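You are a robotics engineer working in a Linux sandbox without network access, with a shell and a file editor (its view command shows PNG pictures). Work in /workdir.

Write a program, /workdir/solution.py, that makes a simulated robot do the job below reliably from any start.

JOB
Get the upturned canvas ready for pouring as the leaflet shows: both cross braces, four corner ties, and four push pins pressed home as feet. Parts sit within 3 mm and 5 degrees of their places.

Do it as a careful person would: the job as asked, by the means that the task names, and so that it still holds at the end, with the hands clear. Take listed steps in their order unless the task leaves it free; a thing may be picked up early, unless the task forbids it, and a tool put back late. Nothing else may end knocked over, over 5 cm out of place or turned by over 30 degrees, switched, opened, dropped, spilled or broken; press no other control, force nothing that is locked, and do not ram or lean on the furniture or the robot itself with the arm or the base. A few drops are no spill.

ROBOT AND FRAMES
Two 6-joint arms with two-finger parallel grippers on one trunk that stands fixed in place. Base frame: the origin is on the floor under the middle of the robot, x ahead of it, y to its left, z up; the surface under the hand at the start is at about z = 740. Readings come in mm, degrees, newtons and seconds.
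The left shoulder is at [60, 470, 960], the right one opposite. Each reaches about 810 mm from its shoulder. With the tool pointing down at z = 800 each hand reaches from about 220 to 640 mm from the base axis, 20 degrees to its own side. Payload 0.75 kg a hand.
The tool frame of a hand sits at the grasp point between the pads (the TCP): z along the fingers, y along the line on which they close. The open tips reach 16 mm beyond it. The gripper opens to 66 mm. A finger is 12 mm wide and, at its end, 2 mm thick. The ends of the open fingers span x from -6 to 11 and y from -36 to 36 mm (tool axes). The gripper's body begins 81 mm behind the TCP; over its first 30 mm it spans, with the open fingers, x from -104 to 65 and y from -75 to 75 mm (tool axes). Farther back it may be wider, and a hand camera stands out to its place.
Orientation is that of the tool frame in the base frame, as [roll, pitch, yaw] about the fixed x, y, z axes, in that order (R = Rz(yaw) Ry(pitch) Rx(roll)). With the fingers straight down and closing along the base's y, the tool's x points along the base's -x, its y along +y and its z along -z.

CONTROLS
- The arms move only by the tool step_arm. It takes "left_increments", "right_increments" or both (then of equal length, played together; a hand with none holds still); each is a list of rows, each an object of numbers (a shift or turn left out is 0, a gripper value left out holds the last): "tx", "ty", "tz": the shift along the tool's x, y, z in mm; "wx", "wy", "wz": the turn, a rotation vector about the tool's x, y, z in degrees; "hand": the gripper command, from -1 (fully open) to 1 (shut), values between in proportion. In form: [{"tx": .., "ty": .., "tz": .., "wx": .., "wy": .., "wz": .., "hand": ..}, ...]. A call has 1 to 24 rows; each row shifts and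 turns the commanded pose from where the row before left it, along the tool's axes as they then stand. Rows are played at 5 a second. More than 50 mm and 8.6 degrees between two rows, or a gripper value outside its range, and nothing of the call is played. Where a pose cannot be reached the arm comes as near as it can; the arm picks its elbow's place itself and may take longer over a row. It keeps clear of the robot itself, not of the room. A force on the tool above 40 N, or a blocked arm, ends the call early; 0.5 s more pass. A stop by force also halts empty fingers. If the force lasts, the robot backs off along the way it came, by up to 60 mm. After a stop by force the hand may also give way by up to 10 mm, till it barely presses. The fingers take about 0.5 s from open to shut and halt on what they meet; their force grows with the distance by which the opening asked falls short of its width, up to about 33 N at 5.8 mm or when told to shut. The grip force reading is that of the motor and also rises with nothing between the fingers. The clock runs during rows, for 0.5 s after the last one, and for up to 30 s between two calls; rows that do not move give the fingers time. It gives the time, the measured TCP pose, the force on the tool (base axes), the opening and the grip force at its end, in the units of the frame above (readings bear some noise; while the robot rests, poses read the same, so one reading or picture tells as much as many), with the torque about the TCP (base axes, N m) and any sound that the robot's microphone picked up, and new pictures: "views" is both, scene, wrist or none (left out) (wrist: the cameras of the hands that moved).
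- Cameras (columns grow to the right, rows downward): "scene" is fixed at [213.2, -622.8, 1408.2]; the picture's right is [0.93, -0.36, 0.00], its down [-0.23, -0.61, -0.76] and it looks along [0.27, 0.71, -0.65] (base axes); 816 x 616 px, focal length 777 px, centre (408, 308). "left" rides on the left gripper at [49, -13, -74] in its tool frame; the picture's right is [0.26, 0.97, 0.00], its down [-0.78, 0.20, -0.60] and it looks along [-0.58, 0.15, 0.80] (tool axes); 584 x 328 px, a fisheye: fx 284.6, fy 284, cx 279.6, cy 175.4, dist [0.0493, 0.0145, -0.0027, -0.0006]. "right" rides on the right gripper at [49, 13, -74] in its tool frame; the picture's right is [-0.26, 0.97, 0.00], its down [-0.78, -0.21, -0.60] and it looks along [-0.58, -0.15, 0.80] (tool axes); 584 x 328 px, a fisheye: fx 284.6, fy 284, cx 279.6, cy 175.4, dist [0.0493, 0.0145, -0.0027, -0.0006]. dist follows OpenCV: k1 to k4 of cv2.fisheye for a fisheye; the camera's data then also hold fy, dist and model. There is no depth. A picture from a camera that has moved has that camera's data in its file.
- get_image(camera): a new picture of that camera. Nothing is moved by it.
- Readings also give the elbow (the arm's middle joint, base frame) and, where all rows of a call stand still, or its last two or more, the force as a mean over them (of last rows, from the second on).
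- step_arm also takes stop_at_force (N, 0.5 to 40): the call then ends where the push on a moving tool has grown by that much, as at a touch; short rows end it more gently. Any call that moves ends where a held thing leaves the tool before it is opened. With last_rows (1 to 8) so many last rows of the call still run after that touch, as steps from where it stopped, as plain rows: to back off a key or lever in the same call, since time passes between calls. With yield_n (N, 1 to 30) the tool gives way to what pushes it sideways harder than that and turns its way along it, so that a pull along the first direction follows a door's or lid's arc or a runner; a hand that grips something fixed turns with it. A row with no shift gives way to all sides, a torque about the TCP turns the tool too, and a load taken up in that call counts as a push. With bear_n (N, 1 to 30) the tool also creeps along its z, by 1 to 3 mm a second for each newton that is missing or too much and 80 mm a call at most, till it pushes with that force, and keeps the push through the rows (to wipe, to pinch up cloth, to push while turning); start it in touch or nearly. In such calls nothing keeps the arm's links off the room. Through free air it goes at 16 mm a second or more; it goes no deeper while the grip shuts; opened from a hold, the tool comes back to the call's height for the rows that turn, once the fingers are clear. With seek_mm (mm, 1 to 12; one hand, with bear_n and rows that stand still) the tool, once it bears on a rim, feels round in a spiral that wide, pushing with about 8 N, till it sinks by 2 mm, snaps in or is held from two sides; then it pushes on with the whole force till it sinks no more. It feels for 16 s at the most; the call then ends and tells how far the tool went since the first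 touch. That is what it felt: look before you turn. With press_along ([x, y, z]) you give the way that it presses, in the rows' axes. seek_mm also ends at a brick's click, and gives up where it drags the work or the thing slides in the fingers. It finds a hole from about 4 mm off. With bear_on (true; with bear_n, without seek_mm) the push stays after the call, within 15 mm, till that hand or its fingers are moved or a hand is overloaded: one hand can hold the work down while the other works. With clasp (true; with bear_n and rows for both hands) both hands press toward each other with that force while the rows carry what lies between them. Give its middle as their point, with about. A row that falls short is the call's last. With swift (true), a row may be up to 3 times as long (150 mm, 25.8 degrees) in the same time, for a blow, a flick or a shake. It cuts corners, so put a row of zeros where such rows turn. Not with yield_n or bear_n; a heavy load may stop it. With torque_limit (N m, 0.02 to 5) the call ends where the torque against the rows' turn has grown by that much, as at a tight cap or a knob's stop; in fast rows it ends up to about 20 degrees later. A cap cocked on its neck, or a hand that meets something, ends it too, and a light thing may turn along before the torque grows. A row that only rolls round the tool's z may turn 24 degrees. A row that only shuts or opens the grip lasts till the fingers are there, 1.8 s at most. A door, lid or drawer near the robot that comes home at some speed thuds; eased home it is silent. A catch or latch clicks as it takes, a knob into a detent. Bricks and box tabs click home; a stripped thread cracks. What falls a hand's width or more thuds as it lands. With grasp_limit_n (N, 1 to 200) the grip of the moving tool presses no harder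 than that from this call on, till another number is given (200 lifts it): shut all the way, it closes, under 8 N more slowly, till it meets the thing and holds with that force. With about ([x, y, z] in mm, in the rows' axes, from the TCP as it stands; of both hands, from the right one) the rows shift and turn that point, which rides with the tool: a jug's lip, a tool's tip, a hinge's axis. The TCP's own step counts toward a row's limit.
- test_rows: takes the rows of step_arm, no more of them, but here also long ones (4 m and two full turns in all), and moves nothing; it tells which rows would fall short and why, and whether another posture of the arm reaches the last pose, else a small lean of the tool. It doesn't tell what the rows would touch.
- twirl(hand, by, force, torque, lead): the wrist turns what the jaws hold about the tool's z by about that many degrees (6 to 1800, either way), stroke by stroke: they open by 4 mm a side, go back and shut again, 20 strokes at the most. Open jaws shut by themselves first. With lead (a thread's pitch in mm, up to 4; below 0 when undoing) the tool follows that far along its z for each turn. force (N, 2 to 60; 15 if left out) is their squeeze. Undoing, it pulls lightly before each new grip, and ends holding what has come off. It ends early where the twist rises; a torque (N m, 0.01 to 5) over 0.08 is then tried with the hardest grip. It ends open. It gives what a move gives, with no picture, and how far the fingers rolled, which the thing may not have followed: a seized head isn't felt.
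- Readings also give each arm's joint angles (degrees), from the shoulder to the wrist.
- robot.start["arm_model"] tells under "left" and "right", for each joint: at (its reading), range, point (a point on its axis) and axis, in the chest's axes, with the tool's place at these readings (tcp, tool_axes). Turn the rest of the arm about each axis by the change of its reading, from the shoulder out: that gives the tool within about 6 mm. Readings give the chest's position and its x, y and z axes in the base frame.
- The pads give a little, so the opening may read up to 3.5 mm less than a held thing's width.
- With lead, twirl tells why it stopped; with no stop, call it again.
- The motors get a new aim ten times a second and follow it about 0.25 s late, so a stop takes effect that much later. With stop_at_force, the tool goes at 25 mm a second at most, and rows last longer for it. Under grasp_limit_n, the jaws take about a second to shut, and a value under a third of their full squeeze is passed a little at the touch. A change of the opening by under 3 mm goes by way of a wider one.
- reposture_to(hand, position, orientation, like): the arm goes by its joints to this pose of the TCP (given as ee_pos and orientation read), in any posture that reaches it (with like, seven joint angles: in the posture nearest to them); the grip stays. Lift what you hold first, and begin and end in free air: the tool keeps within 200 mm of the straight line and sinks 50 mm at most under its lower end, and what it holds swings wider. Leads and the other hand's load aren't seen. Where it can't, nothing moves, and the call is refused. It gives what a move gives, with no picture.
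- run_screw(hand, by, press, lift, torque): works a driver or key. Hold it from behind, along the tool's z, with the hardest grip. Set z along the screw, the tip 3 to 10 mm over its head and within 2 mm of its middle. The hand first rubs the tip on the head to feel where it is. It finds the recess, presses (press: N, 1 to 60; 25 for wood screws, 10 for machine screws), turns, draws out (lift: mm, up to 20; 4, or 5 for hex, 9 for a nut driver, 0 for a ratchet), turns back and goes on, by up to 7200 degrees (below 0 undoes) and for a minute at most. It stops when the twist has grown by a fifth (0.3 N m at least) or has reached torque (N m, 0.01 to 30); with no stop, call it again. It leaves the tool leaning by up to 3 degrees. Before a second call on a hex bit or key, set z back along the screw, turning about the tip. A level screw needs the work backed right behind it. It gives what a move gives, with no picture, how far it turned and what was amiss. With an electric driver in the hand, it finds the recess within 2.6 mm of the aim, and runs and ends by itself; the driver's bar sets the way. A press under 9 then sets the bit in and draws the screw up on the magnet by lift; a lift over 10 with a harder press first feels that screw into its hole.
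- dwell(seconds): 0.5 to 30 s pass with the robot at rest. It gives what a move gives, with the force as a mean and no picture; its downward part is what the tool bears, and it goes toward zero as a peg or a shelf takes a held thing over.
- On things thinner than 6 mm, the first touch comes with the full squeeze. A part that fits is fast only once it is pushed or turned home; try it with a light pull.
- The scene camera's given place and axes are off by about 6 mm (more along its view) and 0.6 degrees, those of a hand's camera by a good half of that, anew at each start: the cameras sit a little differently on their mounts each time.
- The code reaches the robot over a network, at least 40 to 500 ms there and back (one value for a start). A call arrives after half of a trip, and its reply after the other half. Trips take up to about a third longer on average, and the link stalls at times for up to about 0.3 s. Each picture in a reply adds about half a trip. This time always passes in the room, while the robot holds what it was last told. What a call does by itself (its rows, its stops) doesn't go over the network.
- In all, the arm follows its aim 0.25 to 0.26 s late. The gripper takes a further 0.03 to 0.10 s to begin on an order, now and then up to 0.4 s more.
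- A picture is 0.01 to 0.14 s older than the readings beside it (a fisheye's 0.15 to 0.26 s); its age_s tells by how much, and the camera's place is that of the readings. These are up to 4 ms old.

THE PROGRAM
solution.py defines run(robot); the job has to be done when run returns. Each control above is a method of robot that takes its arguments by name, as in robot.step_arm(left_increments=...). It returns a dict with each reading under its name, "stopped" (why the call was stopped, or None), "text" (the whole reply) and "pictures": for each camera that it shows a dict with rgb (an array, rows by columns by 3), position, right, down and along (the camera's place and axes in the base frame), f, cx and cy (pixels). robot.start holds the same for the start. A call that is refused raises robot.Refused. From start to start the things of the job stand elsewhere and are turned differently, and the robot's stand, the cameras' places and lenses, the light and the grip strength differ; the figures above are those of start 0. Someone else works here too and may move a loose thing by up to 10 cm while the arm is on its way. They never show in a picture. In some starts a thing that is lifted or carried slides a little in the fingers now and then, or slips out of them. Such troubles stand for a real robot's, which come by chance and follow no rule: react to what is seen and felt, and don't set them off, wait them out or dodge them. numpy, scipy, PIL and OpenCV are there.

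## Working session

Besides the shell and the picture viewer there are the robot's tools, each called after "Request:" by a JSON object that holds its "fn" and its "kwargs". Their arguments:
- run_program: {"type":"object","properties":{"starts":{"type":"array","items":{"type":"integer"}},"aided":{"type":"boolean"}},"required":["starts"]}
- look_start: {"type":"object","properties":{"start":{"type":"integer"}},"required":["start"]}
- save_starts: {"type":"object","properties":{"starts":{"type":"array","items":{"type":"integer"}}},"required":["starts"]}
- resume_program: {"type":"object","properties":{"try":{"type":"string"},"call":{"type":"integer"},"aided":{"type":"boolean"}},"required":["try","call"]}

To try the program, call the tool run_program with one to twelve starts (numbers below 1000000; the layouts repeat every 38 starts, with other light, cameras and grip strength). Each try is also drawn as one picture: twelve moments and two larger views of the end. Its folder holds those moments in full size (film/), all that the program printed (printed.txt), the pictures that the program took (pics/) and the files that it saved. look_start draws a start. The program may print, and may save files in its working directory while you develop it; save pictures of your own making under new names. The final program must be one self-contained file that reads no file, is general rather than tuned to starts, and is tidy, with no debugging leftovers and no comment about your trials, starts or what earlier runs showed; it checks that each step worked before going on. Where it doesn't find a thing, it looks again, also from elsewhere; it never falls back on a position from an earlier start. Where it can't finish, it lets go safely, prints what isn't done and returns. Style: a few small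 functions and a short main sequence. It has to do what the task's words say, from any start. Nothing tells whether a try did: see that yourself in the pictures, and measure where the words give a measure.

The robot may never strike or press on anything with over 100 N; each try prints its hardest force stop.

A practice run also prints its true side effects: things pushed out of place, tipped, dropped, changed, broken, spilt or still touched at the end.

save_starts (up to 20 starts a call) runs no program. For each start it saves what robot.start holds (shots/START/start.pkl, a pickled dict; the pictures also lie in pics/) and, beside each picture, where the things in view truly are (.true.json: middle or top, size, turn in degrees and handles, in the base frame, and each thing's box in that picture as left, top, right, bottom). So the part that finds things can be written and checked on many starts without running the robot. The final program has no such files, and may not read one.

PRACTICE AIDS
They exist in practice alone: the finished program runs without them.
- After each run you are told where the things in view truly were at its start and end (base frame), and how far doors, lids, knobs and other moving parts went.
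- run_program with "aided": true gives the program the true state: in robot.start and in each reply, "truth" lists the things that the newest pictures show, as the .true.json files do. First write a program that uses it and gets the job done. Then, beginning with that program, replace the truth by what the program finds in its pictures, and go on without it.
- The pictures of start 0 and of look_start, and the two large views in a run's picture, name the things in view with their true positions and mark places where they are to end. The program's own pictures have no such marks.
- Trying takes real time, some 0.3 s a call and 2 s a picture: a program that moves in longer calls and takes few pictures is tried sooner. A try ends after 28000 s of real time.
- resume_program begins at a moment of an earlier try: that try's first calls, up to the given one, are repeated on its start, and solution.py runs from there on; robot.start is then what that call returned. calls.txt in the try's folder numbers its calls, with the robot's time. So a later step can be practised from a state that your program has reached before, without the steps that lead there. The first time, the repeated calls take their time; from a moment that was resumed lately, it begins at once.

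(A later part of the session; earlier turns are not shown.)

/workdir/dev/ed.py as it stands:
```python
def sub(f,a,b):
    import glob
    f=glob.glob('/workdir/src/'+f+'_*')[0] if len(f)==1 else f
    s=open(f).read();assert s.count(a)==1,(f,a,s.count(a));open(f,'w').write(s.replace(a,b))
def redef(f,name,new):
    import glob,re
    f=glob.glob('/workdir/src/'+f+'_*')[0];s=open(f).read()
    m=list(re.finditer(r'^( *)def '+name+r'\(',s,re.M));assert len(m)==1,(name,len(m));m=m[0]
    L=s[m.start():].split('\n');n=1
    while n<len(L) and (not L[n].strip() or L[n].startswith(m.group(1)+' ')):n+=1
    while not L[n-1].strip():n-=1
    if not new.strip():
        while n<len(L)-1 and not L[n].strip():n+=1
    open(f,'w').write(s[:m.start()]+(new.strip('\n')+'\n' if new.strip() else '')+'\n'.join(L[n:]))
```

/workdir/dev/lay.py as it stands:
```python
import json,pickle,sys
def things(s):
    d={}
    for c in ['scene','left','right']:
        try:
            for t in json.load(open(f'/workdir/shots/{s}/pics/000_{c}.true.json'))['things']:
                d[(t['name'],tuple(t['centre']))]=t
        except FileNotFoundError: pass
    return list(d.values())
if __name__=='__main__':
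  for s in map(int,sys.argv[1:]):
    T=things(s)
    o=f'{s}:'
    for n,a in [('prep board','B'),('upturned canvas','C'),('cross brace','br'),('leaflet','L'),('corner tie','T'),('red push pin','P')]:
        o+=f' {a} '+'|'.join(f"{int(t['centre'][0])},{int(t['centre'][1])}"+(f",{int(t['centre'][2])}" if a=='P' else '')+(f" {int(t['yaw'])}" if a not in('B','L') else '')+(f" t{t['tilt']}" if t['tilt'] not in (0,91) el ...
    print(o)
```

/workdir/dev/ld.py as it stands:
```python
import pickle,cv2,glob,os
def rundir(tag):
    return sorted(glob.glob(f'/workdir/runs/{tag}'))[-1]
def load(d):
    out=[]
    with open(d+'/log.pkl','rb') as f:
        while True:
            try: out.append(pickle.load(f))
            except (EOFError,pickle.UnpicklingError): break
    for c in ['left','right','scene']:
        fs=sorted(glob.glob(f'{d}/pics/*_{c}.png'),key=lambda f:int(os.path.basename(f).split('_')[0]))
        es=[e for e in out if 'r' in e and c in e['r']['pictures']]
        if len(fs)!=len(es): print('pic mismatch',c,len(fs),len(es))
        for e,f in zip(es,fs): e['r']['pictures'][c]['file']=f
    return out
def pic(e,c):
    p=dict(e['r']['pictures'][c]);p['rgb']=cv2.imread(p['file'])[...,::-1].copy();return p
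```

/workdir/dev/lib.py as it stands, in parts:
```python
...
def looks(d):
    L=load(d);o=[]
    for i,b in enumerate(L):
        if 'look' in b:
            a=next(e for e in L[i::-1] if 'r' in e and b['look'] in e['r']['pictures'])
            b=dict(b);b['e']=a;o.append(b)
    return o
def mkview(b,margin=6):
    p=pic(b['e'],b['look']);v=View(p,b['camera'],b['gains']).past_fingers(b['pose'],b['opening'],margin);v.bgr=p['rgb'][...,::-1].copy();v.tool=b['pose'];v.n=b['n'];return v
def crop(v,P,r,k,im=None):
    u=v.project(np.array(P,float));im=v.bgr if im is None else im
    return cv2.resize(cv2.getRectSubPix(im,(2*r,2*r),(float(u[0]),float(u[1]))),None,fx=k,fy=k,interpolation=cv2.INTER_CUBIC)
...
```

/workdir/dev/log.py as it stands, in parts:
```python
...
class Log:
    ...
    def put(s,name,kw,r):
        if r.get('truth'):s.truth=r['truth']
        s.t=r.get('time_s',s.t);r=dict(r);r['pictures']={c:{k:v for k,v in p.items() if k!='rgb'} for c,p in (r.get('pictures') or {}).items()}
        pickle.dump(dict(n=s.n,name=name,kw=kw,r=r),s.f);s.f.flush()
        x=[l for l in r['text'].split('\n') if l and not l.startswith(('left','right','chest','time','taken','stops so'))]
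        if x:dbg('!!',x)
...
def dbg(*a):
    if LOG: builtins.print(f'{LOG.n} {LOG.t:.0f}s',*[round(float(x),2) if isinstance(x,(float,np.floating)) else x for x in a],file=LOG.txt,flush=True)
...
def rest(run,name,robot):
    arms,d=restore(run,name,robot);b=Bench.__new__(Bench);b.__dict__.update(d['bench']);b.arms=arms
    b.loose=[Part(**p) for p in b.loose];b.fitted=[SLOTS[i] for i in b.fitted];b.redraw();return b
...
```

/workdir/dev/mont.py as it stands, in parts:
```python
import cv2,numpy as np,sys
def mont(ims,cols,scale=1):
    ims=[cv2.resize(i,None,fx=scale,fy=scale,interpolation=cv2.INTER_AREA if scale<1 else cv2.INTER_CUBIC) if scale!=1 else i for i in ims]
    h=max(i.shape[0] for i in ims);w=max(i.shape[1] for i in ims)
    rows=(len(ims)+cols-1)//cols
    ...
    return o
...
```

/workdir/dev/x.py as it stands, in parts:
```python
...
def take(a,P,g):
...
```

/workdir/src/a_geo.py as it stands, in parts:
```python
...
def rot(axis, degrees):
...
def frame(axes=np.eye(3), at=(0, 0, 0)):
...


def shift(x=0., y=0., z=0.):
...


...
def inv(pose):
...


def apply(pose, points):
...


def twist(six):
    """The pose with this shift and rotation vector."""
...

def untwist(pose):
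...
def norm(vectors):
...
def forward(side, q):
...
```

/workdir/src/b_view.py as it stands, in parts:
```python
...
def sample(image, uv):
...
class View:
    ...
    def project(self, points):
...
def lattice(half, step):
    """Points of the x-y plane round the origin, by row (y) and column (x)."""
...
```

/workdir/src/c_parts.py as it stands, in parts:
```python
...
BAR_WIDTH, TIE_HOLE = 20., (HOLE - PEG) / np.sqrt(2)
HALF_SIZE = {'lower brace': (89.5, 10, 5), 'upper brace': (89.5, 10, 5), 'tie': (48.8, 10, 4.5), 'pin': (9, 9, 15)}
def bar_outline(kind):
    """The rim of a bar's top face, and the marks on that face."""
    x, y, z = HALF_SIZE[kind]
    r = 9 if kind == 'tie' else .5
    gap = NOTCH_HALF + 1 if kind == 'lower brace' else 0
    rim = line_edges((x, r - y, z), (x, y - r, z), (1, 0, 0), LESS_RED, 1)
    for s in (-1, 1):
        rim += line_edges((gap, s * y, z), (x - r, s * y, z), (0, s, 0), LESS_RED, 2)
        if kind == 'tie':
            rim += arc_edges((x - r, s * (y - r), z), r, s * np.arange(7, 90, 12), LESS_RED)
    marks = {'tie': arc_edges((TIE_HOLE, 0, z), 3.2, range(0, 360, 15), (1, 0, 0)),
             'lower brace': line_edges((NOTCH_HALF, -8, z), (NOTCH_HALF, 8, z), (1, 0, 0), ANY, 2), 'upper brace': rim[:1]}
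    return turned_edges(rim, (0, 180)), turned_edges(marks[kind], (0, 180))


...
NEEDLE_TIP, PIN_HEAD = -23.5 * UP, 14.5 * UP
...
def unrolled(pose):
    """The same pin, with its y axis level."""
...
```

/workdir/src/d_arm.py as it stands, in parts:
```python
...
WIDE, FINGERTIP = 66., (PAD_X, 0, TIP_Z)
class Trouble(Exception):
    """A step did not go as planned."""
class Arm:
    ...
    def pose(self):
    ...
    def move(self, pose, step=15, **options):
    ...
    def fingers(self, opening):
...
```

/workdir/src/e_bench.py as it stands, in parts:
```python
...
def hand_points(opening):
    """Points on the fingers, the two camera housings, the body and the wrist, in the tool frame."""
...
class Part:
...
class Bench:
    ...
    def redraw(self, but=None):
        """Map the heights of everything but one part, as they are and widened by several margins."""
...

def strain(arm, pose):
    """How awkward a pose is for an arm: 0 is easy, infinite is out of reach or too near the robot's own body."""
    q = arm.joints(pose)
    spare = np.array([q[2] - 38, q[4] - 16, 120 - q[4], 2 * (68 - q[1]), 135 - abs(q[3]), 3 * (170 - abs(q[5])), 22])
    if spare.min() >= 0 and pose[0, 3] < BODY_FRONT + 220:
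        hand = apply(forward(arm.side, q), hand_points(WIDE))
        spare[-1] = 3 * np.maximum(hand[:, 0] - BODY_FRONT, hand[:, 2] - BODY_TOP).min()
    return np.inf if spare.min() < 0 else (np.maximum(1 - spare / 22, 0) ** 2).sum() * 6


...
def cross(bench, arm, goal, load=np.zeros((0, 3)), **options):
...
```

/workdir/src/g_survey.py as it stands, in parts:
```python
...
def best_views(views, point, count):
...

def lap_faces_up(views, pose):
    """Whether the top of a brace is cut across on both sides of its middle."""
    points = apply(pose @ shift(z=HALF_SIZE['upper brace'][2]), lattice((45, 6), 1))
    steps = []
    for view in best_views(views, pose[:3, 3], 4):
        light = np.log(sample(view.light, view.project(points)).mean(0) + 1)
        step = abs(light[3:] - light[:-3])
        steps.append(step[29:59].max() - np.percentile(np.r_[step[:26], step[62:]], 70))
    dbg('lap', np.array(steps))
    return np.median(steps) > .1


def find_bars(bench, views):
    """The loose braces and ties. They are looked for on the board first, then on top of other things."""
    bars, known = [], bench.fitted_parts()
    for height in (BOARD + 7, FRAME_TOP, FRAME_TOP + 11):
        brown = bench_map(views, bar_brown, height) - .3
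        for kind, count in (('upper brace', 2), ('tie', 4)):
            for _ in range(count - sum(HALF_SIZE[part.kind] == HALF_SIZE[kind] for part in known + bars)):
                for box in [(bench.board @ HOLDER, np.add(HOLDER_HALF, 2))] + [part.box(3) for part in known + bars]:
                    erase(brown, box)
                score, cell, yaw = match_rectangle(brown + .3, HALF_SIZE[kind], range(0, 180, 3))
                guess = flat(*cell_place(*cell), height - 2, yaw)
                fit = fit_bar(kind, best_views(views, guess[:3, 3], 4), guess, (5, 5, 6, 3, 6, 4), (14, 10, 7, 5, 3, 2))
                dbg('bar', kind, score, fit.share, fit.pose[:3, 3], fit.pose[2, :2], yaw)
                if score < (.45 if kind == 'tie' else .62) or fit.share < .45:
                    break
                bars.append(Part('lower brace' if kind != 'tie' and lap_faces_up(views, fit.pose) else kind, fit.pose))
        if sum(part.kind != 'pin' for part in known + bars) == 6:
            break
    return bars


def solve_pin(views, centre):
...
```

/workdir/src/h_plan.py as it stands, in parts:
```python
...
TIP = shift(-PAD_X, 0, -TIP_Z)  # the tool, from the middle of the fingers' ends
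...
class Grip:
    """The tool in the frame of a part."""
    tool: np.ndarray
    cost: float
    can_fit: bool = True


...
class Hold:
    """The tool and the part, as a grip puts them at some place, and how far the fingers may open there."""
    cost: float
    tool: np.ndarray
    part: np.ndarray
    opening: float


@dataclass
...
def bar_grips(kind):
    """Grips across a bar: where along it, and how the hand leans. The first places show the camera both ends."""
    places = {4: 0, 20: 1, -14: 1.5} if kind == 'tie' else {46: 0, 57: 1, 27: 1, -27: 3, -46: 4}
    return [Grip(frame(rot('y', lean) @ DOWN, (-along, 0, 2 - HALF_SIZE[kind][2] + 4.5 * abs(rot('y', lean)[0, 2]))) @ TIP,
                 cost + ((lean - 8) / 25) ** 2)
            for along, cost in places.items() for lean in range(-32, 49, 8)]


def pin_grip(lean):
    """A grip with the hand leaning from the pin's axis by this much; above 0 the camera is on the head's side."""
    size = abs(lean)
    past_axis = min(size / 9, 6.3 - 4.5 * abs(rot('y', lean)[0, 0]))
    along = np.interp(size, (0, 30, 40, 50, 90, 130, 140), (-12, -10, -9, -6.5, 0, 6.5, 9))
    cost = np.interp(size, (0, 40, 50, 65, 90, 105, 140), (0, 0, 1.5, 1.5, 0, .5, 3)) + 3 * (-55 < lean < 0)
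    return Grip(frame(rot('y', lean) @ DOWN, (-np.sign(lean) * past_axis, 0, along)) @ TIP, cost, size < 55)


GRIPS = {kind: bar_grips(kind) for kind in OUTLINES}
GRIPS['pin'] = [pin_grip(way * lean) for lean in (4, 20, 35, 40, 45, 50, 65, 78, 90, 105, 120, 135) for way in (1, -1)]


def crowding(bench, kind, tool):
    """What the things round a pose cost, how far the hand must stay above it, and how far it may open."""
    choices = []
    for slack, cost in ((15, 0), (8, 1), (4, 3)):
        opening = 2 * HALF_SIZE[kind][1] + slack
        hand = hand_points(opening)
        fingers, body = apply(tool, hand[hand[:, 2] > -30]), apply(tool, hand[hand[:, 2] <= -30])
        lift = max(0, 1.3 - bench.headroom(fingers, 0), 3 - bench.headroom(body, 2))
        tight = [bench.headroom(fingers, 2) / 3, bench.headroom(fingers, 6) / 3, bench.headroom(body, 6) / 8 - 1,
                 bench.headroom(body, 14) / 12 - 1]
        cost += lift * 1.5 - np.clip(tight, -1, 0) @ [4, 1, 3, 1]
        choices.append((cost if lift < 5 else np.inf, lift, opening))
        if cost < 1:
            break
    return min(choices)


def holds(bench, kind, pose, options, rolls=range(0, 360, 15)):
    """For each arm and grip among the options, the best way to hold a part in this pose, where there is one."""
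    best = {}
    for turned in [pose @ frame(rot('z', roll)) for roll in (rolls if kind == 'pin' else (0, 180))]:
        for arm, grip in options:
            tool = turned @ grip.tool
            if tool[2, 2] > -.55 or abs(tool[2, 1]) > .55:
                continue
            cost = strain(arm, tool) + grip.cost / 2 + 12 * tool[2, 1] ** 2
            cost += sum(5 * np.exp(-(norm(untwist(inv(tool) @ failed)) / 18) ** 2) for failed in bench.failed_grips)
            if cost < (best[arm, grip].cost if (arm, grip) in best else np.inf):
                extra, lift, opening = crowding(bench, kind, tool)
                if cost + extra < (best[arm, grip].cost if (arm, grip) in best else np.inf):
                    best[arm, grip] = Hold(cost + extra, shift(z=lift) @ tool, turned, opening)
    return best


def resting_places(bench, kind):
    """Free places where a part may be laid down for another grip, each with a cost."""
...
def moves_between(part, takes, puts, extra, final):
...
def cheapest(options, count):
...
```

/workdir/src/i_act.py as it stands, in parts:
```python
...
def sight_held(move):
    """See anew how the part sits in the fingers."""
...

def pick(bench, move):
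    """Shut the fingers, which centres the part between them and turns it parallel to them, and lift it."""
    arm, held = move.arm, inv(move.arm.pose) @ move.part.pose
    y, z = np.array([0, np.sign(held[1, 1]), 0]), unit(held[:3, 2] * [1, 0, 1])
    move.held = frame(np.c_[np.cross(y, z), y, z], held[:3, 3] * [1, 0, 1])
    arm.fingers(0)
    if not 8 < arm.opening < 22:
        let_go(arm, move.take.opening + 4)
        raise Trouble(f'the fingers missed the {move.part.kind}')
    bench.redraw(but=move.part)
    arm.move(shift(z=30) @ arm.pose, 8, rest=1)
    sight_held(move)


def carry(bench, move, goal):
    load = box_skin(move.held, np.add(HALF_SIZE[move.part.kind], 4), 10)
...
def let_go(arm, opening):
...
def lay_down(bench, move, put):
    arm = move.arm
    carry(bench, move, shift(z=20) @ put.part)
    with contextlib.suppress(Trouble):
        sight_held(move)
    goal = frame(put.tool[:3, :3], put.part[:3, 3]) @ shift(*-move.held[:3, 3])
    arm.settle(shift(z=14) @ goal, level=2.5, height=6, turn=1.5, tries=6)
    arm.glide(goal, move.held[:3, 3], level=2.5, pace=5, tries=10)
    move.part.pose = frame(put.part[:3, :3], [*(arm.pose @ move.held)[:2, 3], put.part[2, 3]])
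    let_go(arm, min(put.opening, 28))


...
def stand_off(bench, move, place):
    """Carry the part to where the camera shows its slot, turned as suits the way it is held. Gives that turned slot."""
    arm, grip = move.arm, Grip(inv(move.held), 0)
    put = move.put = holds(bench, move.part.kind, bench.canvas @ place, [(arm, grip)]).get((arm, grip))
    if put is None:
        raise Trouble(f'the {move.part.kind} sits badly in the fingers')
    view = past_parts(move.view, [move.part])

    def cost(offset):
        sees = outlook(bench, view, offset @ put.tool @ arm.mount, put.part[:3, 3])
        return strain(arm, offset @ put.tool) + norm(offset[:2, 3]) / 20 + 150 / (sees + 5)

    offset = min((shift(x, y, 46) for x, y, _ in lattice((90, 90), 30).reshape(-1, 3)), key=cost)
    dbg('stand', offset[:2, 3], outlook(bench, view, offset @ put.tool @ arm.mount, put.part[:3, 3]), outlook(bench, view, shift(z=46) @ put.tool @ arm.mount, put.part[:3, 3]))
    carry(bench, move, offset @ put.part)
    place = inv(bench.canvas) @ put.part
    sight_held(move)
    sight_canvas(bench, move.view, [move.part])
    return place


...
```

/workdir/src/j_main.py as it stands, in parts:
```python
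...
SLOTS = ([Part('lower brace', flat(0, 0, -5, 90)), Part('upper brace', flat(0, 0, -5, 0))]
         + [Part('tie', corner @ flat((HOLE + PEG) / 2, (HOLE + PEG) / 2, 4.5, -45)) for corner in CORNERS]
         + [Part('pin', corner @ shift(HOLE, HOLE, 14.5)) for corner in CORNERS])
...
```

```bash
cd /workdir/dev && cat t6.py; ls ../runs/023_start3/*.pkl; cat > t8.py <<'E'
from lib import *
import sys,time
b=rest(sys.argv[1],sys.argv[2],None)
slot=SLOTS[len(b.fitted)];kind=slot.kind
options=list(itertools.product(b.arms,GRIPS[kind]))
print(untwist(b.canvas),[(p.kind,p.pose[:3,3]) for p in b.loose])
for part in [p for p in b.loose if p.kind==kind]:
    b.redraw(but=part);t=holds(b,kind,unrolled(part.pose) if kind=='pin' else part.pose,options)
    print(part.pose[:3,3],{a.name:sorted(round(h.cost,1) for k,h in t.items() if k[0] is a)[:3] for a in b.arms})
t=holds(b,kind,b.canvas@slot.pose,options);print('fit',{a.name:sorted(round(h.cost,1) for k,h in t.items() if k[0] is a)[:3] for a in b.arms})
cv2.imwrite('/workdir/tmp/a.jpg',cv2.resize(np.clip((b.heights[0]-740)*4,0,255).astype('u1').T[::-1,::-1],None,fx=2,fy=2))
E
python3 t8.py 023_start3 2_331
```

```text
from sv import *
import lib,time
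b=rest('017_start22','cal',None)
for a in b.arms:a.errors*=0
for s in map(int,sys.argv[1:]):
    T=tlay.things(s);g=lambda n:[t for t in T if n in t['name']];rs=np.random.RandomState(s)
    B=g('board')[0];C=g('canvas')[0];L=g('leaflet')
    b.board=flat(*B['centre'][:2],743,0);b.canvas=flat(*C['centre'][:2],764,(C['yaw']+45)%90-45)
    L=L[0]['centre'] if L else np.add(B['centre'],[258,0,0]);b.leaflet=frame(rot('y',-61),[L[0]-99,L[1],740])@shift(152)
    b.fitted=[];b.loose=[Part('lower brace' if t['tilt']<90 else 'upper brace',flat(*t['centre'],t['yaw'])) for t in g('brace')]+[Part('tie',flat(*t['centre'],t['yaw'])@shift(z=.5)) for t in g('tie')]
    b.loose+=[Part('pin',pin_pose(t['centre'],t['yaw']+rs.choice([-90,90]),t['tilt'])) for t in g('pin')]
    for p in b.loose:
        if p.kind=='pin' and abs(p.pose[2,2])>.5:p.pose=p.pose@shift(z=4.5)
    o=f'{s}: ';t0=time.time()
    for slot in SLOTS:
        for k in range(3):
            try:m=plan(b,slot)
            except Trouble:o+=f'FAIL{[p.pose[:3,3].round().tolist() for p in b.loose if p.kind==slot.kind]} ';break
            o+=f"{m.arm.name[0]}{angle(m.take.tool[:3,2],-UP):.0f}/{angle(m.put.tool[:3,2],-UP):.0f}:{m.cost:.0f}"+(' ' if m.final else f"@{m.put.part[2,3]-700:.0f}>")
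            if m.final:b.loose.remove(m.part);break
            m.part.pose=m.put.part
        b.fitted.append(slot)
    print(o,f'{time.time()-t0:.0f}s',flush=True)
../runs/023_start3/ck_0_100.pkl
../runs/023_start3/ck_0_125.pkl
../runs/023_start3/ck_0_55.pkl
../runs/023_start3/ck_0_57.pkl
../runs/023_start3/ck_0_60.pkl
../runs/023_start3/ck_1_166.pkl
../runs/023_start3/ck_1_170.pkl
../runs/023_start3/ck_1_238.pkl
../runs/023_start3/ck_1_263.pkl
../runs/023_start3/ck_1_288.pkl
../runs/023_start3/ck_1_291.pkl
../runs/023_start3/ck_1_95.pkl
../runs/023_start3/ck_2_233.pkl
../runs/023_start3/ck_2_327.pkl
../runs/023_start3/ck_2_331.pkl
../runs/023_start3/ck_2_355.pkl
../runs/023_start3/ck_2_380.pkl
../runs/023_start3/ck_2_405.pkl
../runs/023_start3/ck_lined0.pkl
../runs/023_start3/ck_lined1.pkl
../runs/023_start3/log.pkl
[383.69 -50.84 763.85   0.03  -0.13   0.23] [('tie', array([ 340.49, -267.34,  749.64])), ('tie', array([ 464.05, -246.91,  749.02])), ('tie', array([ 280.8 , -222.91,  749.59])), ('tie', array([ 411.97, -246.85,  749.1 ])), ('pin', array([607.92, 261.52, 747.52])), ('pin', array([546.93, 195.14, 747.93])), ('pin', array([517.42, -15.69, 761.08])), ('pin', array([218.35, -41.96, 748.19]))]
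[ 340.49 -267.34  749.64] {'left': [], 'right': [np.float64(0.5), np.float64(0.7), np.float64(1.1)]}
[ 464.05 -246.91  749.02] {'left': [], 'right': [np.float64(1.2), np.float64(1.3), np.float64(1.3)]}
[ 280.8  -222.91  749.59] {'left': [], 'right': [np.float64(3.3), np.float64(4.3), np.float64(4.4)]}
[ 411.97 -246.85  749.1 ] {'left': [], 'right': [np.float64(1.4), np.float64(1.4), np.float64(1.4)]}
fit {'left': [np.float64(0.5), np.float64(0.7), np.float64(0.8)], 'right': []}
```

```bash
cd /workdir/dev && cat > /tmp/e.py <<'E'
from ed import *
redef('h','plan','''
def detours(bench, kind, takes, fits, breadth):
    """Moves to places from where a part can be fitted, by so many of the best grips."""
    bench.redraw()
    useful, moves = {key for ways in takes.values() for key in cheapest(ways, breadth)}, []
    for cost, pose in resting_places(bench, kind):
        onward = holds(bench, kind, pose, cheapest(fits, breadth), (0, 180))
        if onward:
            cost += 6 + min(hold.cost + fits[key].cost for key, hold in onward.items())
            puts = holds(bench, kind, pose, useful, (-20, 0, 20, 160, 180, 200))
            moves += [move for part in takes for move in moves_between(part, takes[part], puts, cost, False)]
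    return moves


def plan(bench, slot):
    """The next move toward filling a slot: straight into it, or else to a place that allows a better grip."""
    kind, options = slot.kind, list(itertools.product(bench.arms, GRIPS[slot.kind]))
    takes, moves = {}, []
    for part in [part for part in bench.loose if part.kind == kind]:
        bench.redraw(but=part)
        takes[part] = holds(bench, kind, unrolled(part.pose) if kind == 'pin' else part.pose, options)
        fits = holds(bench, kind, bench.canvas @ slot.pose, [(arm, grip) for arm, grip in options if grip.can_fit])
        moves += moves_between(part, takes[part], fits, 0, True)
    for breadth, good_enough in ((8, 7), (40, 18)):
        if any(takes.values()) and min([move.cost for move in moves], default=np.inf) > good_enough:
            moves += detours(bench, kind, takes, fits, breadth)
    if not moves:
        raise Trouble(f'no {kind} can be reached')
    return min(moves, key=lambda move: move.cost)
''')
sub('e','def strain(arm, pose):','def strain(arm, pose, opening=WIDE):')
sub('e','hand = apply(forward(arm.side, q), hand_points(WIDE))','hand = apply(forward(arm.side, q), hand_points(opening))')
sub('h','cost = strain(arm, tool) + grip','cost = strain(arm, tool, 36) + grip')
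sub('/workdir/dev/t6.py',"for a in b.arms:a.errors*=0","b.failed_grips=[]\nfor a in b.arms:a.errors*=0")
E
python3 - < /tmp/e.py && cat sv.py | head -20; (OMP_NUM_THREADS=1 python3 t6.py $(seq 0 18) > ../tmp/t6a.txt 2>&1 &) ; (OMP_NUM_THREADS=1 python3 t6.py $(seq 19 37) > ../tmp/t6b.txt 2>&1 &); sleep 420; cat ../tmp/t6a.txt ../tmp/t6b.txt
```

```text
from lib import *
import sys
sys.path.append('/workdir/tmp')
import importlib.util
spec=importlib.util.spec_from_file_location('tlay','/workdir/tmp/lay.py');tlay=importlib.util.module_from_spec(spec);spec.loader.exec_module(tlay)
def loadrun(tag,ck='cal'):
    b=rest(tag,ck,None);B=looks(rundir(tag));V=[]
    G={n:np.median([white_balance(pic(e['e'],n)['rgb']) for e in B if e['look']==n],0) for n in SIDES}
    for e in B:
        e['gains']=G[e['look']];a=b.arms[e['look']=='right'];e['camera']=a.camera(e['reading'],a.errors);e['pose']=a.true(e['reading']);V.append(mkview(e,5))
    T={}
    for e in load(rundir(tag)):
        if 'r' in e:
            for t in e['r'].get('truth') or []:T[(t['name'],tuple(np.round(np.array(t['centre'])/4)))]=t
    return b,V,list(T.values())
def rgbplan(V,z):
    P=shift(z=z)@GRID_CENTRE;S=[]
    for v in V:
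        c=v.plan(np.ones_like(v.clear),P,*GRID_HALF,GRID)>.99
        im=np.dstack([v.plan(v.bgr[...,k],P,*GRID_HALF,GRID) for k in range(3)]);im[~c]=np.nan;S.append(im)
0: l0/0:0 l8/8:0 r0/0:16@44>l24/24:6 r8/8:0 r16/16:0 r16/16:5 l1/0:6@54>l50/40:0 l26/25:11@72>r50/40:2 l15/30:11@54>l50/40:0 l29/30:11@54>l50/40:0  24s
1: l32/32:3 l32/32:10 r0/0:15@44>l24/24:5 r24/24:1 r16/16:1 r8/8:0 l46/45:2 r29/15:9@54>r55/35:0 l46/45:1 l1/0:8@54>r50/40:2  17s
2: l8/8:0 l16/16:1 r32/32:14@50>l16/16:1 r8/8:0 r8/8:0 r8/8:0 l46/45:1 l1/0:8@54>r45/45:2 l46/45:6 l16/30:8@54>l50/40:1  16s
3: l8/8:0 l16/16:1 r32/32:14@50>l16/16:1 r8/8:0 r8/8:0 r8/8:0 r13/12:7@54>r55/35:0 r21/4:3 l13/12:7@54>l50/40:0 l14/15:8@54>l50/40:1  23s
4: l8/8:0 l8/8:0 r0/0:13@44>l16/16:3 r16/16:1 r24/24:0 r8/8:1 l20/20:0 l1/0:10@54>r40/50:4 l43/40:5 l14/15:7@54>l50/40:0  14s
5: l8/8:0 l8/8:0 r8/8:13@44>l16/16:3 r16/16:1 r24/24:0 r8/8:0 l1/0:6@54>l50/40:0 l14/15:11@72>r50/40:2 l43/50:9 l45/45:11@54>l50/40:0  26s
6: l0/0:0 l0/0:0 r32/32:14@44>l8/8:2 r8/8:0 r16/16:0 r8/8:0 l1/0:6@54>l50/40:0 l1/0:11@72>r50/40:2 l30/25:15@54>l50/40:0 FAIL[[581.0, 79.0, 749.0]]  25s
7: l8/8:0 l8/8:0 l32/32:10 r16/16:1 r24/24:0 r8/8:0 l1/0:6@54>l50/40:0 l1/0:10@54>r40/50:4 l46/45:7 FAIL[[623.0, 216.0, 750.0]]  28s
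8: l8/8:0 l8/8:0 r0/0:13@44>l16/16:3 r16/16:1 r24/24:0 r8/8:0 l51/40:0 l1/0:10@72>r55/35:2 l1/0:9@54>l50/40:0 l15/0:21@54>l50/40:0  31s
9: l8/8:0 l8/8:0 r0/0:13@44>l16/16:3 r16/16:1 r24/24:0 r8/8:0 l46/45:2 r1/0:7@54>r50/40:0 l51/40:5 l29/30:8@54>l50/40:0  17s
10: l8/8:0 l8/8:0 r0/0:13@44>l16/16:3 r16/16:1 r24/24:0 r8/8:0 l46/45:1 r18/0:8@54>r50/40:0 l1/0:8@54>l50/40:1 l14/15:14@54>l50/40:0  24s
11: l8/8:0 l8/8:0 l32/32:12 r16/16:1 r24/24:0 r8/8:0 l20/20:0 l29/30:11@54>r50/40:0 l53/40:12 l44/45:13@54>l50/40:0  21s
12: l8/8:0 l16/16:1 r32/32:14@50>l16/16:1 r8/8:0 r8/8:0 r8/8:0 l20/20:0 l1/0:10@54>r45/45:2 l14/15:18@54>l50/40:0 l41/50:7  13s
13: l8/8:0 l16/16:1 r32/32:14@50>l16/16:1 r8/8:0 r8/8:0 r8/8:0 l46/45:1 l1/0:8@54>r45/45:2 l41/50:14 l30/25:19@54>l50/40:1  20s
14: l8/8:0 l8/8:0 r0/0:13@44>l16/16:3 r16/16:1 r24/24:0 r8/8:0 l41/50:5 l29/30:10@54>r50/40:0 l13/12:8@54>l50/40:0 l23/45:13  20s
15: l0/0:2 l0/0:0 l40/40:18@50>l8/8:0 r8/8:0 r16/16:0 r8/8:0 l51/40:1 l14/15:9@54>l50/40:3 l14/15:9@54>l50/40:0 FAIL[]  12s
16: l8/8:0 l8/8:0 r0/0:12@44>l0/0:2 r24/24:2 r32/32:1 r8/8:0 l20/20:0 l37/40:3 l1/0:6@54>l50/40:0 FAIL[[582.0, 172.0, 749.0]]  10s
17: l32/32:3 l32/32:10 r24/24:15@44>l24/24:5 r24/24:1 r16/16:1 r8/8:0 l35/35:0 r1/0:6@54>r50/40:0 l13/12:12@54>l55/35:0 l20/12:19@54>r50/40:2  27s
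18: l8/8:0 l16/16:1 r32/32:14@50>l16/16:1 r8/8:0 r8/8:0 r8/8:0 l46/45:2 l1/0:8@54>r45/45:2 r15/0:13@54>r50/40:0 FAIL[[533.0, 132.0, 749.0]]  22s
19: l8/8:2 l8/8:0 r0/0:13@44>l16/16:3 r16/16:1 r24/24:0 r8/8:0 l20/20:0 r46/45:1 l51/40:0 l41/50:9  10s
20: l32/32:3 l32/32:10 r0/0:15@44>l24/24:5 r24/24:1 r16/16:1 r8/8:0 l14/15:8@54>l45/45:1 l26/25:10@54>r50/40:2 l29/30:11@54>l55/35:0 l15/0:21@54>r50/40:2  27s
21: l32/32:3 l32/32:10 l24/24:6 r24/24:1 r16/16:1 r8/8:0 l35/35:0 l26/25:11@72>r50/40:1 l30/50:6 l29/30:10@54>r50/40:2  14s
22: l8/8:0 l16/16:1 r32/32:14@50>l16/16:1 r8/8:0 r8/8:0 r8/8:0 l14/15:7@54>l50/40:0 FAIL[[533.0, 154.0, 749.0], [509.0, 260.0, 749.0], [501.0, 243.0, 749.0]] FAIL[[533.0, 154.0, 749.0], [509.0, 260.0, 749.0], [501.0, 243.0, 749.0]] FAIL[[533.0, 154.0, 749.0], [509.0, 260.0, 749.0], [501.0, 243.0, 749.0]]  12s
23: l32/32:8 l40/40:15 l32/32:4 r24/24:0 r24/24:2 r8/8:0 l40/40:2 l1/0:8@54>r55/35:1 l14/15:6@54>l55/35:0 FAIL[[629.0, 146.0, 749.0]]  20s
24: l24/24:2 l32/32:6 r48/48:20@50>l24/24:2 r8/8:0 r16/16:0 r8/8:0 l46/45:2 l13/12:15@54>r45/45:3 l41/50:9 l20/15:20@54>l55/35:2  25s
25: l32/32:3 l32/32:10 r24/24:15@44>l24/24:5 r24/24:1 r16/16:1 r16/16:0 l46/45:2 r43/50:8 r43/50:12 FAIL[[636.0, 50.0, 749.0]]  23s
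26: l32/32:3 l0/0:12@45>r8/8:2 r0/0:15@44>l24/24:5 r24/24:1 r16/16:1 r16/16:1 l35/35:0 r41/50:8 l1/0:6@54>l55/35:0 l41/50:10  24s
27: l32/32:3 l0/0:12@45>r8/8:2 r0/0:15@44>l32/32:5 r24/24:0 r16/16:1 r8/8:0 l46/45:1 l14/15:9@54>r55/35:1 l43/50:9 l26/25:12@54>r50/40:2  20s
28: l8/8:0 l8/8:0 r0/0:13@44>l16/16:3 r16/16:1 r24/24:0 r8/8:0 l51/40:1 l1/0:11@54>r40/50:4 l15/50:7 l51/40:8  19s
29: l8/8:0 l16/16:1 r32/32:14@50>l16/16:1 r8/8:0 r8/8:0 r8/8:0 l41/50:5 l1/0:8@54>r45/45:2 l1/0:7@54>l50/40:0 FAIL[[537.0, 106.0, 749.0]]  19s
30: l16/16:1 l32/32:4 r0/0:13@44>l24/24:4 r8/8:0 r16/16:0 r8/8:0 l51/40:0 l51/50:7@54>r50/40:0 l26/15:8@54>l50/40:0 l32/30:17@54>r50/40:0  17s
31: l8/8:0 l8/8:1 l16/16:5 r16/16:1 r24/24:0 r8/8:0 l20/20:0 l20/15:24@72>r50/40:2 l41/30:29@54>l50/40:0 FAIL[[606.0, 212.0, 749.0]]  24s
32: l8/8:0 l8/8:1 r0/0:13@44>l16/16:3 r16/16:1 r24/24:0 r32/32:3 l20/20:0 l46/45:11 l20/50:11 l39/25:22@54>l50/40:1  20s
33: l8/8:2 l8/8:0 r0/0:13@44>l16/16:3 r16/16:1 r24/24:0 r8/8:0 l20/20:0 l13/12:12@54>r40/50:4 l28/20:9 l23/45:13  22s
34: l8/8:0 l8/8:0 l24/24:3 r32/32:3 l32/32:3 r24/24:4 l46/45:2 l51/40:5 l11/45:6 l1/0:6@54>l50/40:0  8s
35: l16/16:1 l24/24:3 r24/24:8@50>l16/16:1 r0/0:0 r16/16:0 r0/0:0 l41/50:4 l13/12:8@54>r45/45:1 l34/45:4 l14/15:11@54>l50/40:1  13s
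36: l16/16:2 l32/32:6 r8/8:14@44>l24/24:4 r8/8:0 r16/16:0 r8/8:0 l40/40:0 l1/0:6@54>r50/40:0 r14/15:7@54>r55/35:0 l15/0:14@54>r50/40:0  19s
37: l32/32:3 l32/32:10 r0/0:15@44>l24/24:5 r24/24:1 r16/16:1 r8/8:0 l35/35:0 r34/50:11 l29/30:8@54>l55/35:0 l30/45:11@54>r50/40:2  14s
```

```bash
cd /workdir/dev && cat ../tmp/lay.py | head -30; cat > t9.py <<'E'
from sv import *
for s in range(38):
    T=tlay.things(s);g=lambda n:[t for t in T if n in t['name']]
    B=g('board')[0];L=g('leaflet');bx,by=B['centre'][:2]
    o=f"{s} B{bx:.0f} yaw{(B['yaw']+45)%90-45:.0f} gap {L[0]['centre'][0]-L[0]['size'][1]/2-bx-135:.0f} n{len(g('pin'))}:" if L else f'{s} B{bx:.0f} ?'
    for p in g('pin'):
        x,y,z=p['centre']
        if x-bx>105 or p['tilt'] not in (89,90,91):o+=f" ({x-bx-135:.0f},{y-by:.0f},{z:.0f} a{(p['yaw']+90)%180:.0f} t{p['tilt']})"
    print(o)
E
python3 t9.py
```

```text
import json,pickle,sys
def things(s):
    d={}
    for c in ['scene','left','right']:
        try:
            for t in json.load(open(f'/workdir/shots/{s}/pics/000_{c}.true.json'))['things']:
                d[(t['name'],tuple(t['centre']))]=t
        except FileNotFoundError: pass
    return list(d.values())
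if __name__=='__main__':
  for s in map(int,sys.argv[1:]):
    T=things(s)
    o=f'{s}:'
    for n,a in [('prep board','B'),('upturned canvas','C'),('cross brace','br'),('leaflet','L'),('corner tie','T'),('red push pin','P')]:
        o+=f' {a} '+'|'.join(f"{int(t['centre'][0])},{int(t['centre'][1])}"+(f",{int(t['centre'][2])}" if a=='P' else '')+(f" {int(t['yaw'])}" if a not in('B','L') else '')+(f" t{t['tilt']}" if t['tilt'] not in (0,91) else '') for t in T if t['name']==n)
    print(o)
0 B435 yaw0 gap 26 n4: (89,283,749 a152 t91) (4,166,753 a33 t105) (35,239,749 a178 t91)
1 B485 ? (-273,90,752 a33 t80)
2 B385 yaw0 gap 26 n4: (11,226,753 a6 t104)
3 B385 yaw0 gap 34 n4: (83,307,749 a38 t91) (-3,33,758 a35 t17) (22,245,749 a151 t91)
4 B435 yaw0 gap 18 n4: (-213,244,767 a0 t0) (62,358,749 a110 t91) (-269,211,752 a166 t83)
5 B435 yaw0 gap 26 n4: (64,289,749 a39 t91) (16,233,759 a32 t180) (-22,200,755 a142 t91)
6 B435 yaw0 gap 32 n4: (104,275,749 a34 t91) (11,77,749 a80 t91) (-10,289,749 a153 t91) (18,327,749 a161 t91)
7 B435 ? (-11,328,749 a93 t91) (53,214,750 a79 t85) (10,182,749 a172 t91)
8 B435 yaw0 gap 26 n4: (-11,190,755 a73 t91) (99,275,749 a70 t91)
9 B435 yaw0 gap 30 n4: (64,249,749 a33 t91) (99,272,749 a167 t91)
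10 B435 yaw0 gap 26 n4: (-273,23,752 a47 t80) (34,316,749 a27 t91) (13,191,749 a26 t91)
11 B435 yaw0 gap 26 n4: (-23,215,755 a25 t91) (46,251,749 a18 t91) (-197,246,767 a27 t0)
12 B385 yaw0 gap 30 n4: (7,287,749 a54 t91) (-173,246,767 a17 t0) (37,294,749 a50 t91)
13 B385 yaw0 gap 26 n4: (32,266,749 a27 t91) (15,101,753 a49 t47) (39,329,749 a79 t91)
14 B435 yaw0 gap 26 n4: (27,249,749 a1 t91) (-26,170,755 a8 t91) (-24,250,758 a75 t65)
15 B435 yaw0 gap 26 n3: (-11,223,755 a149 t91)
16 B435 yaw0 gap 26 n4: (-161,244,767 a0 t0) (-276,223,751 a13 t77) (12,120,749 a86 t91)
17 B485 yaw0 gap 26 n4: (-161,244,767 a0 t0) (-8,189,755 a77 t91) (-25,283,749 a160 t91)
18 B385 yaw0 gap 26 n4: (13,180,749 a59 t91)
19 B435 ? (-18,276,749 a100 t91) (-85,242,767 a163 t0)
20 B485 yaw0 gap 30 n4: (-13,276,749 a85 t91) (25,287,749 a155 t91) (-16,185,755 a60 t91)
21 B485 yaw0 gap 22 n4: (-276,174,751 a153 t77) (-101,246,767 a73 t0) (43,334,749 a9 t91) (-5,280,749 a102 t91)
22 B385 yaw0 gap 26 n4: (13,202,749 a68 t91) (58,299,749 a142 t91) (-11,308,749 a171 t91) (-19,291,749 a164 t91)
23 B485 ? (-161,244,767 a0 t0) (9,194,749 a87 t91) (-22,335,749 a10 t91)
24 B485 ? (-21,308,749 a21 t91) (-14,180,755 a72 t91)
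25 B485 ? (16,98,749 a97 t91)
26 B485 ? (-213,244,767 a0 t0)
27 B485 ? (56,276,749 a165 t91) (-16,288,749 a71 t91)
28 B435 yaw0 gap 20 n4: (7,226,757 a27 t58) (53,296,749 a178 t91)
29 B385 yaw0 gap 26 n4: (63,305,749 a146 t91) (17,154,749 a91 t91) (-1,318,749 a10 t91)
30 B435 yaw0 gap 28 n4: (78,312,749 a125 t91) (73,257,749 a163 t91) (9,162,752 a5 t79)
31 B435 yaw0 gap 28 n4: (-64,246,767 a63 t0) (36,210,749 a19 t91) (17,136,749 a78 t91) (-19,239,755 a111 t91)
32 B435 yaw0 gap 26 n4: (30,270,749 a41 t91) (-51,239,767 a24 t0) (-245,236,758 a61 t65)
33 B435 yaw0 gap 26 n4: (-161,244,767 a0 t0) (-246,238,758 a65 t64) (16,121,753 a17 t47)
34 B435 yaw0 gap 32 n4: (42,365,749 a9 t91) (-8,30,759 a25 t43)
35 B385 yaw0 gap 30 n4: (-277,199,751 a28 t77) (10,251,749 a178 t91) (-16,144,755 a5 t91)
36 B435 yaw0 gap 26 n4: (24,234,749 a65 t91) (-46,235,767 a158 t0)
37 B485 ? (-262,91,759 a86 t49) (-161,244,767 a0 t0) (39,270,749 a170 t91) (2,230,753 a1 t105)
```

```bash
cd /workdir/dev && cat > /tmp/e.py <<'E'
from ed import *
sub('h','''    """The tool in the frame of a part."""
    tool: np.ndarray
    cost: float
''','''    """The tool in the frame of a part, and the part's width between the fingers."""
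    tool: np.ndarray
    width: float
    cost: float = 0.
''')
sub('h','''    part: np.ndarray
    opening: float
''','''    part: np.ndarray
    width: float
    opening: float
''')
sub('h','''                 cost + ((lean - 8) / 25) ** 2)''','''                 BAR_WIDTH, cost + ((lean - 8) / 25) ** 2)''')
sub('h','''(-np.sign(lean) * past_axis, 0, along)) @ TIP, cost, size < 55)''','''(-np.sign(lean) * past_axis, 0, along)) @ TIP, 18, cost, size < 55)


def end_grip(turn):
    """A grip from a pin's point to its head, for one whose sides can't be reached."""
    middle = (NEEDLE_TIP + PIN_HEAD) / 2 + (5.5, 0, 0)
    return Grip(frame(rot('y', 90) @ rot('z', turn), middle) @ TIP, norm(PIN_HEAD - NEEDLE_TIP), 4, False)''')
sub('h','''for way in (1, -1)]

''','''for way in (1, -1)]
GRIPS['pin'] += [end_grip(90), end_grip(-90)]

''')
sub('h','def crowding(bench, kind, tool):','def crowding(bench, tool, width):')
sub('h','opening = 2 * HALF_SIZE[kind][1] + slack','opening = width + slack')
sub('h','crowding(bench, kind, tool)\n                if','crowding(bench, tool, grip.width)\n                if')
sub('h','turned, opening)','turned, grip.width, opening)')
sub('h','strain(arm, tool, 36)','strain(arm, tool, grip.width + 15)')
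sub('i','Grip(inv(move.held), 0)','Grip(inv(move.held), move.take.width)')
sub('i','min(put.opening, 28)','min(put.opening, put.width + 9)')
redef('i','pick','''
def pick(bench, move):
    """Shut the fingers, which centres the part between them and turns it parallel to them, and lift it."""
    arm, held, planned = move.arm, inv(move.arm.pose) @ move.part.pose, inv(move.take.tool) @ move.take.part
    turn = np.degrees(np.cross(held[:3, :3] @ planned[1, :3], (0, 1, 0)))
    move.held = twist([held[0, 3], planned[1, 3], held[2, 3], *turn]) @ frame(held[:3, :3])
    arm.fingers(0)
    dbg('shut', arm.opening, move.take.width)
    if not -13 < arm.opening - move.take.width < 3 or arm.opening < 8:
        let_go(arm, move.take.opening + 4)
        raise Trouble(f'the fingers missed the {move.part.kind}')
    bench.redraw(but=move.part)
    arm.move(shift(z=30) @ arm.pose, 8, rest=1)
    sight_held(move)
''')
# outline a little inside the bar's true width
sub('c','''    x, y, z = HALF_SIZE[kind]
    r = 9''','''    x, y, z = np.subtract(HALF_SIZE[kind], (0, .3 * (kind != 'tie'), 0))
    r = 9''')
redef('g','lap_faces_up','''
def lap_sign(views, pose):
    """How clearly the top of a brace is cut across near its middle."""
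    points = apply(pose @ shift(z=HALF_SIZE['upper brace'][2]), lattice((45, 6), 1))
    steps = []
    for view in best_views(views, pose[:3, 3], 4):
        light = np.log(sample(view.light, view.project(points)).mean(0) + 1)
        step = abs(light[3:] - light[:-3])
        steps.append(step[29:59].max() - np.percentile(np.r_[step[:26], step[62:]], 70))
    dbg('lap', np.array(steps))
    return np.median(steps)
''')
sub('g',"bars.append(Part('lower brace' if kind != 'tie' and lap_faces_up(views, fit.pose) else kind, fit.pose))","bars.append(Part(kind, fit.pose))")
sub('g','''            break
    return bars
''','''            break
    laps = {part: lap_sign(views, part.pose) for part in bars if part.kind != 'tie' and not known}
    if laps and max(laps.values()) > (.1 if len(laps) == 1 else .04):
        max(laps, key=laps.get).kind = 'lower brace'
    return bars
''')
sub('g','(5, 5, 6, 3, 6, 4)','(5, 5, 6, .5, 6, 4)')
E
python3 - < /tmp/e.py; cat > t8.py <<'E'
from lib import *
import sys,time
b=rest(sys.argv[1],sys.argv[2],None)
kind='pin'
options=list(itertools.product(b.arms,GRIPS[kind]))
print(apply(b.leaflet,[[-152,-210,0],[-152,210,0]]),b.board[:2,3])
for part in [p for p in b.loose if p.kind==kind]:
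    b.redraw(but=part);t=holds(b,kind,unrolled(part.pose) if kind=='pin' else part.pose,options)
    print(part.pose[:3,3],part.pose[:3,2],{a.name:sorted((round(float(h.cost),1),int(h.width)) for k,h in t.items() if k[0] is a)[:3] for a in b.arms})
E
python3 t8.py 023_start7 0_5?; python3 t8.py 023_start6 0_5?;python3 - <<'E'
from lib import *
d=rundir('023_start7');L=load(d)
T={}
for e in L:
    if 'r' in e:
        for t in e['r'].get('truth') or []:
            if 'leaf' in t['name']:T[0]=t
print(T)
B=looks(d)[:27];V=[mkview(b) for b in B]
P=np.array([623,216,750.])
cv2.imwrite('../tmp/a.jpg',mont([crop(v,P,70,3) for v in best_views(V,P,4)],4))
E
(OMP_NUM_THREADS=1 python3 t6.py 6 7 16 18 8 13 20 > ../tmp/t6a.txt 2>&1 &) ; OMP_NUM_THREADS=1 python3 t6.py 22 23 25 29 31 24 32 > ../tmp/t6b.txt 2>&1; sleep 10;  cat ../tmp/t6a.txt ../tmp/t6b.txt | cut -d' ' -f1,8-
```

```text
[[ 603. -224.  740.]
 [ 603.  196.  740.]] [440.   2.]
[628.3  211.01 748.88] [-0.31 -0.94  0.13] {'left': [(13.4, 18), (16.1, 18), (16.8, 18)], 'right': []}
[591.18 183.09 747.13] [ 1.   -0.02 -0.01] {'left': [(1.7, 18), (2.9, 18), (3.0, 18)], 'right': []}
[565.29 333.8  747.41] [-0.08  1.   -0.02] {'left': [(1.1, 18), (1.4, 18), (1.4, 18)], 'right': []}
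[276.8  127.16 747.72] [-0.5  -0.87 -0.06] {'left': [(0.2, 18), (0.2, 18), (0.4, 18)], 'right': [(8.1, 18), (9.5, 18), (11.9, 18)]}
[[ 608.9  -241.47  740.  ]
 [ 612.56  178.52  740.  ]] [442.   0.]
[592.37  80.   746.93] [ 0.31  0.95 -0.03] {'left': [(13.6, 38), (14.0, 38)], 'right': []}
[688.82 276.5  746.63] [ 0.8   0.59 -0.01] {'left': [(7.0, 38), (7.5, 38), (16.5, 18)], 'right': []}
[567.2  290.82 747.45] [-0.89  0.45 -0.04] {'left': [(0.9, 18), (2.4, 38), (2.4, 38)], 'right': []}
[595.54 328.05 747.64] [-0.93  0.36 -0.02] {'left': [(0.1, 18), (0.4, 18), (2.0, 38)], 'right': []}
{0: {'name': 'leaflet', 'centre': [696.0, -13.0, 873.0], 'size': [420.0, 193.0, 265.0], 'yaw': -91.0, 'tilt': 0, 'foot_top_z': [740.0, 1005.0]}}
6: l1/0:6@54>l50/40:0 l1/0:11@72>r50/40:2 l45/20:10@54>l50/40:0 l30/20:14@54>l50/40:0  28s
7: l1/0:6@54>l50/40:0 l1/0:10@54>r40/50:4 l46/45:7 FAIL[[623.0, 216.0, 750.0]]  25s
16: l20/20:0 l37/40:3 l1/0:6@54>l50/40:0 l15/20:17@54>l50/40:0  13s
18: l46/45:2 l1/0:8@54>r45/45:2 r1/20:10@54>r50/40:0 FAIL[[533.0, 132.0, 749.0]]  22s
8: l51/40:0 l1/0:10@72>r55/35:2 l1/0:9@54>l50/40:0 l30/20:12@54>l50/40:0  22s
13: l46/45:1 l1/0:8@54>r45/45:2 l15/20:12@54>l50/40:1 l30/25:19@54>l50/40:1  22s
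22: l14/15:7@54>l50/40:0 l1/20:12@54>r45/45:2 l1/0:6@54>l50/40:0 l15/20:19@54>l50/40:1  20s
23: l40/40:2 l1/0:8@54>r55/35:1 l14/15:6@54>l55/35:0 l30/0:14@54>r55/35:1  18s
25: l46/45:2 r43/50:8 r45/20:10@54>r50/40:0 FAIL[[636.0, 50.0, 749.0]]  17s
29: l41/50:5 l1/0:8@54>r45/45:2 l1/0:7@54>l50/40:0 l15/20:15@54>l50/40:1  15s
31: l20/20:0 l1/20:14@72>r55/35:2 l30/20:10@54>l50/40:0 l15/20:29@54>l50/40:0  17s
24: l46/45:2 l30/20:13@72>r55/35:2 l41/50:10 l13/12:13@54>l50/40:2  19s
32: l20/20:0 l46/45:11 l20/50:11 l30/20:11@54>l50/40:0  19s
```

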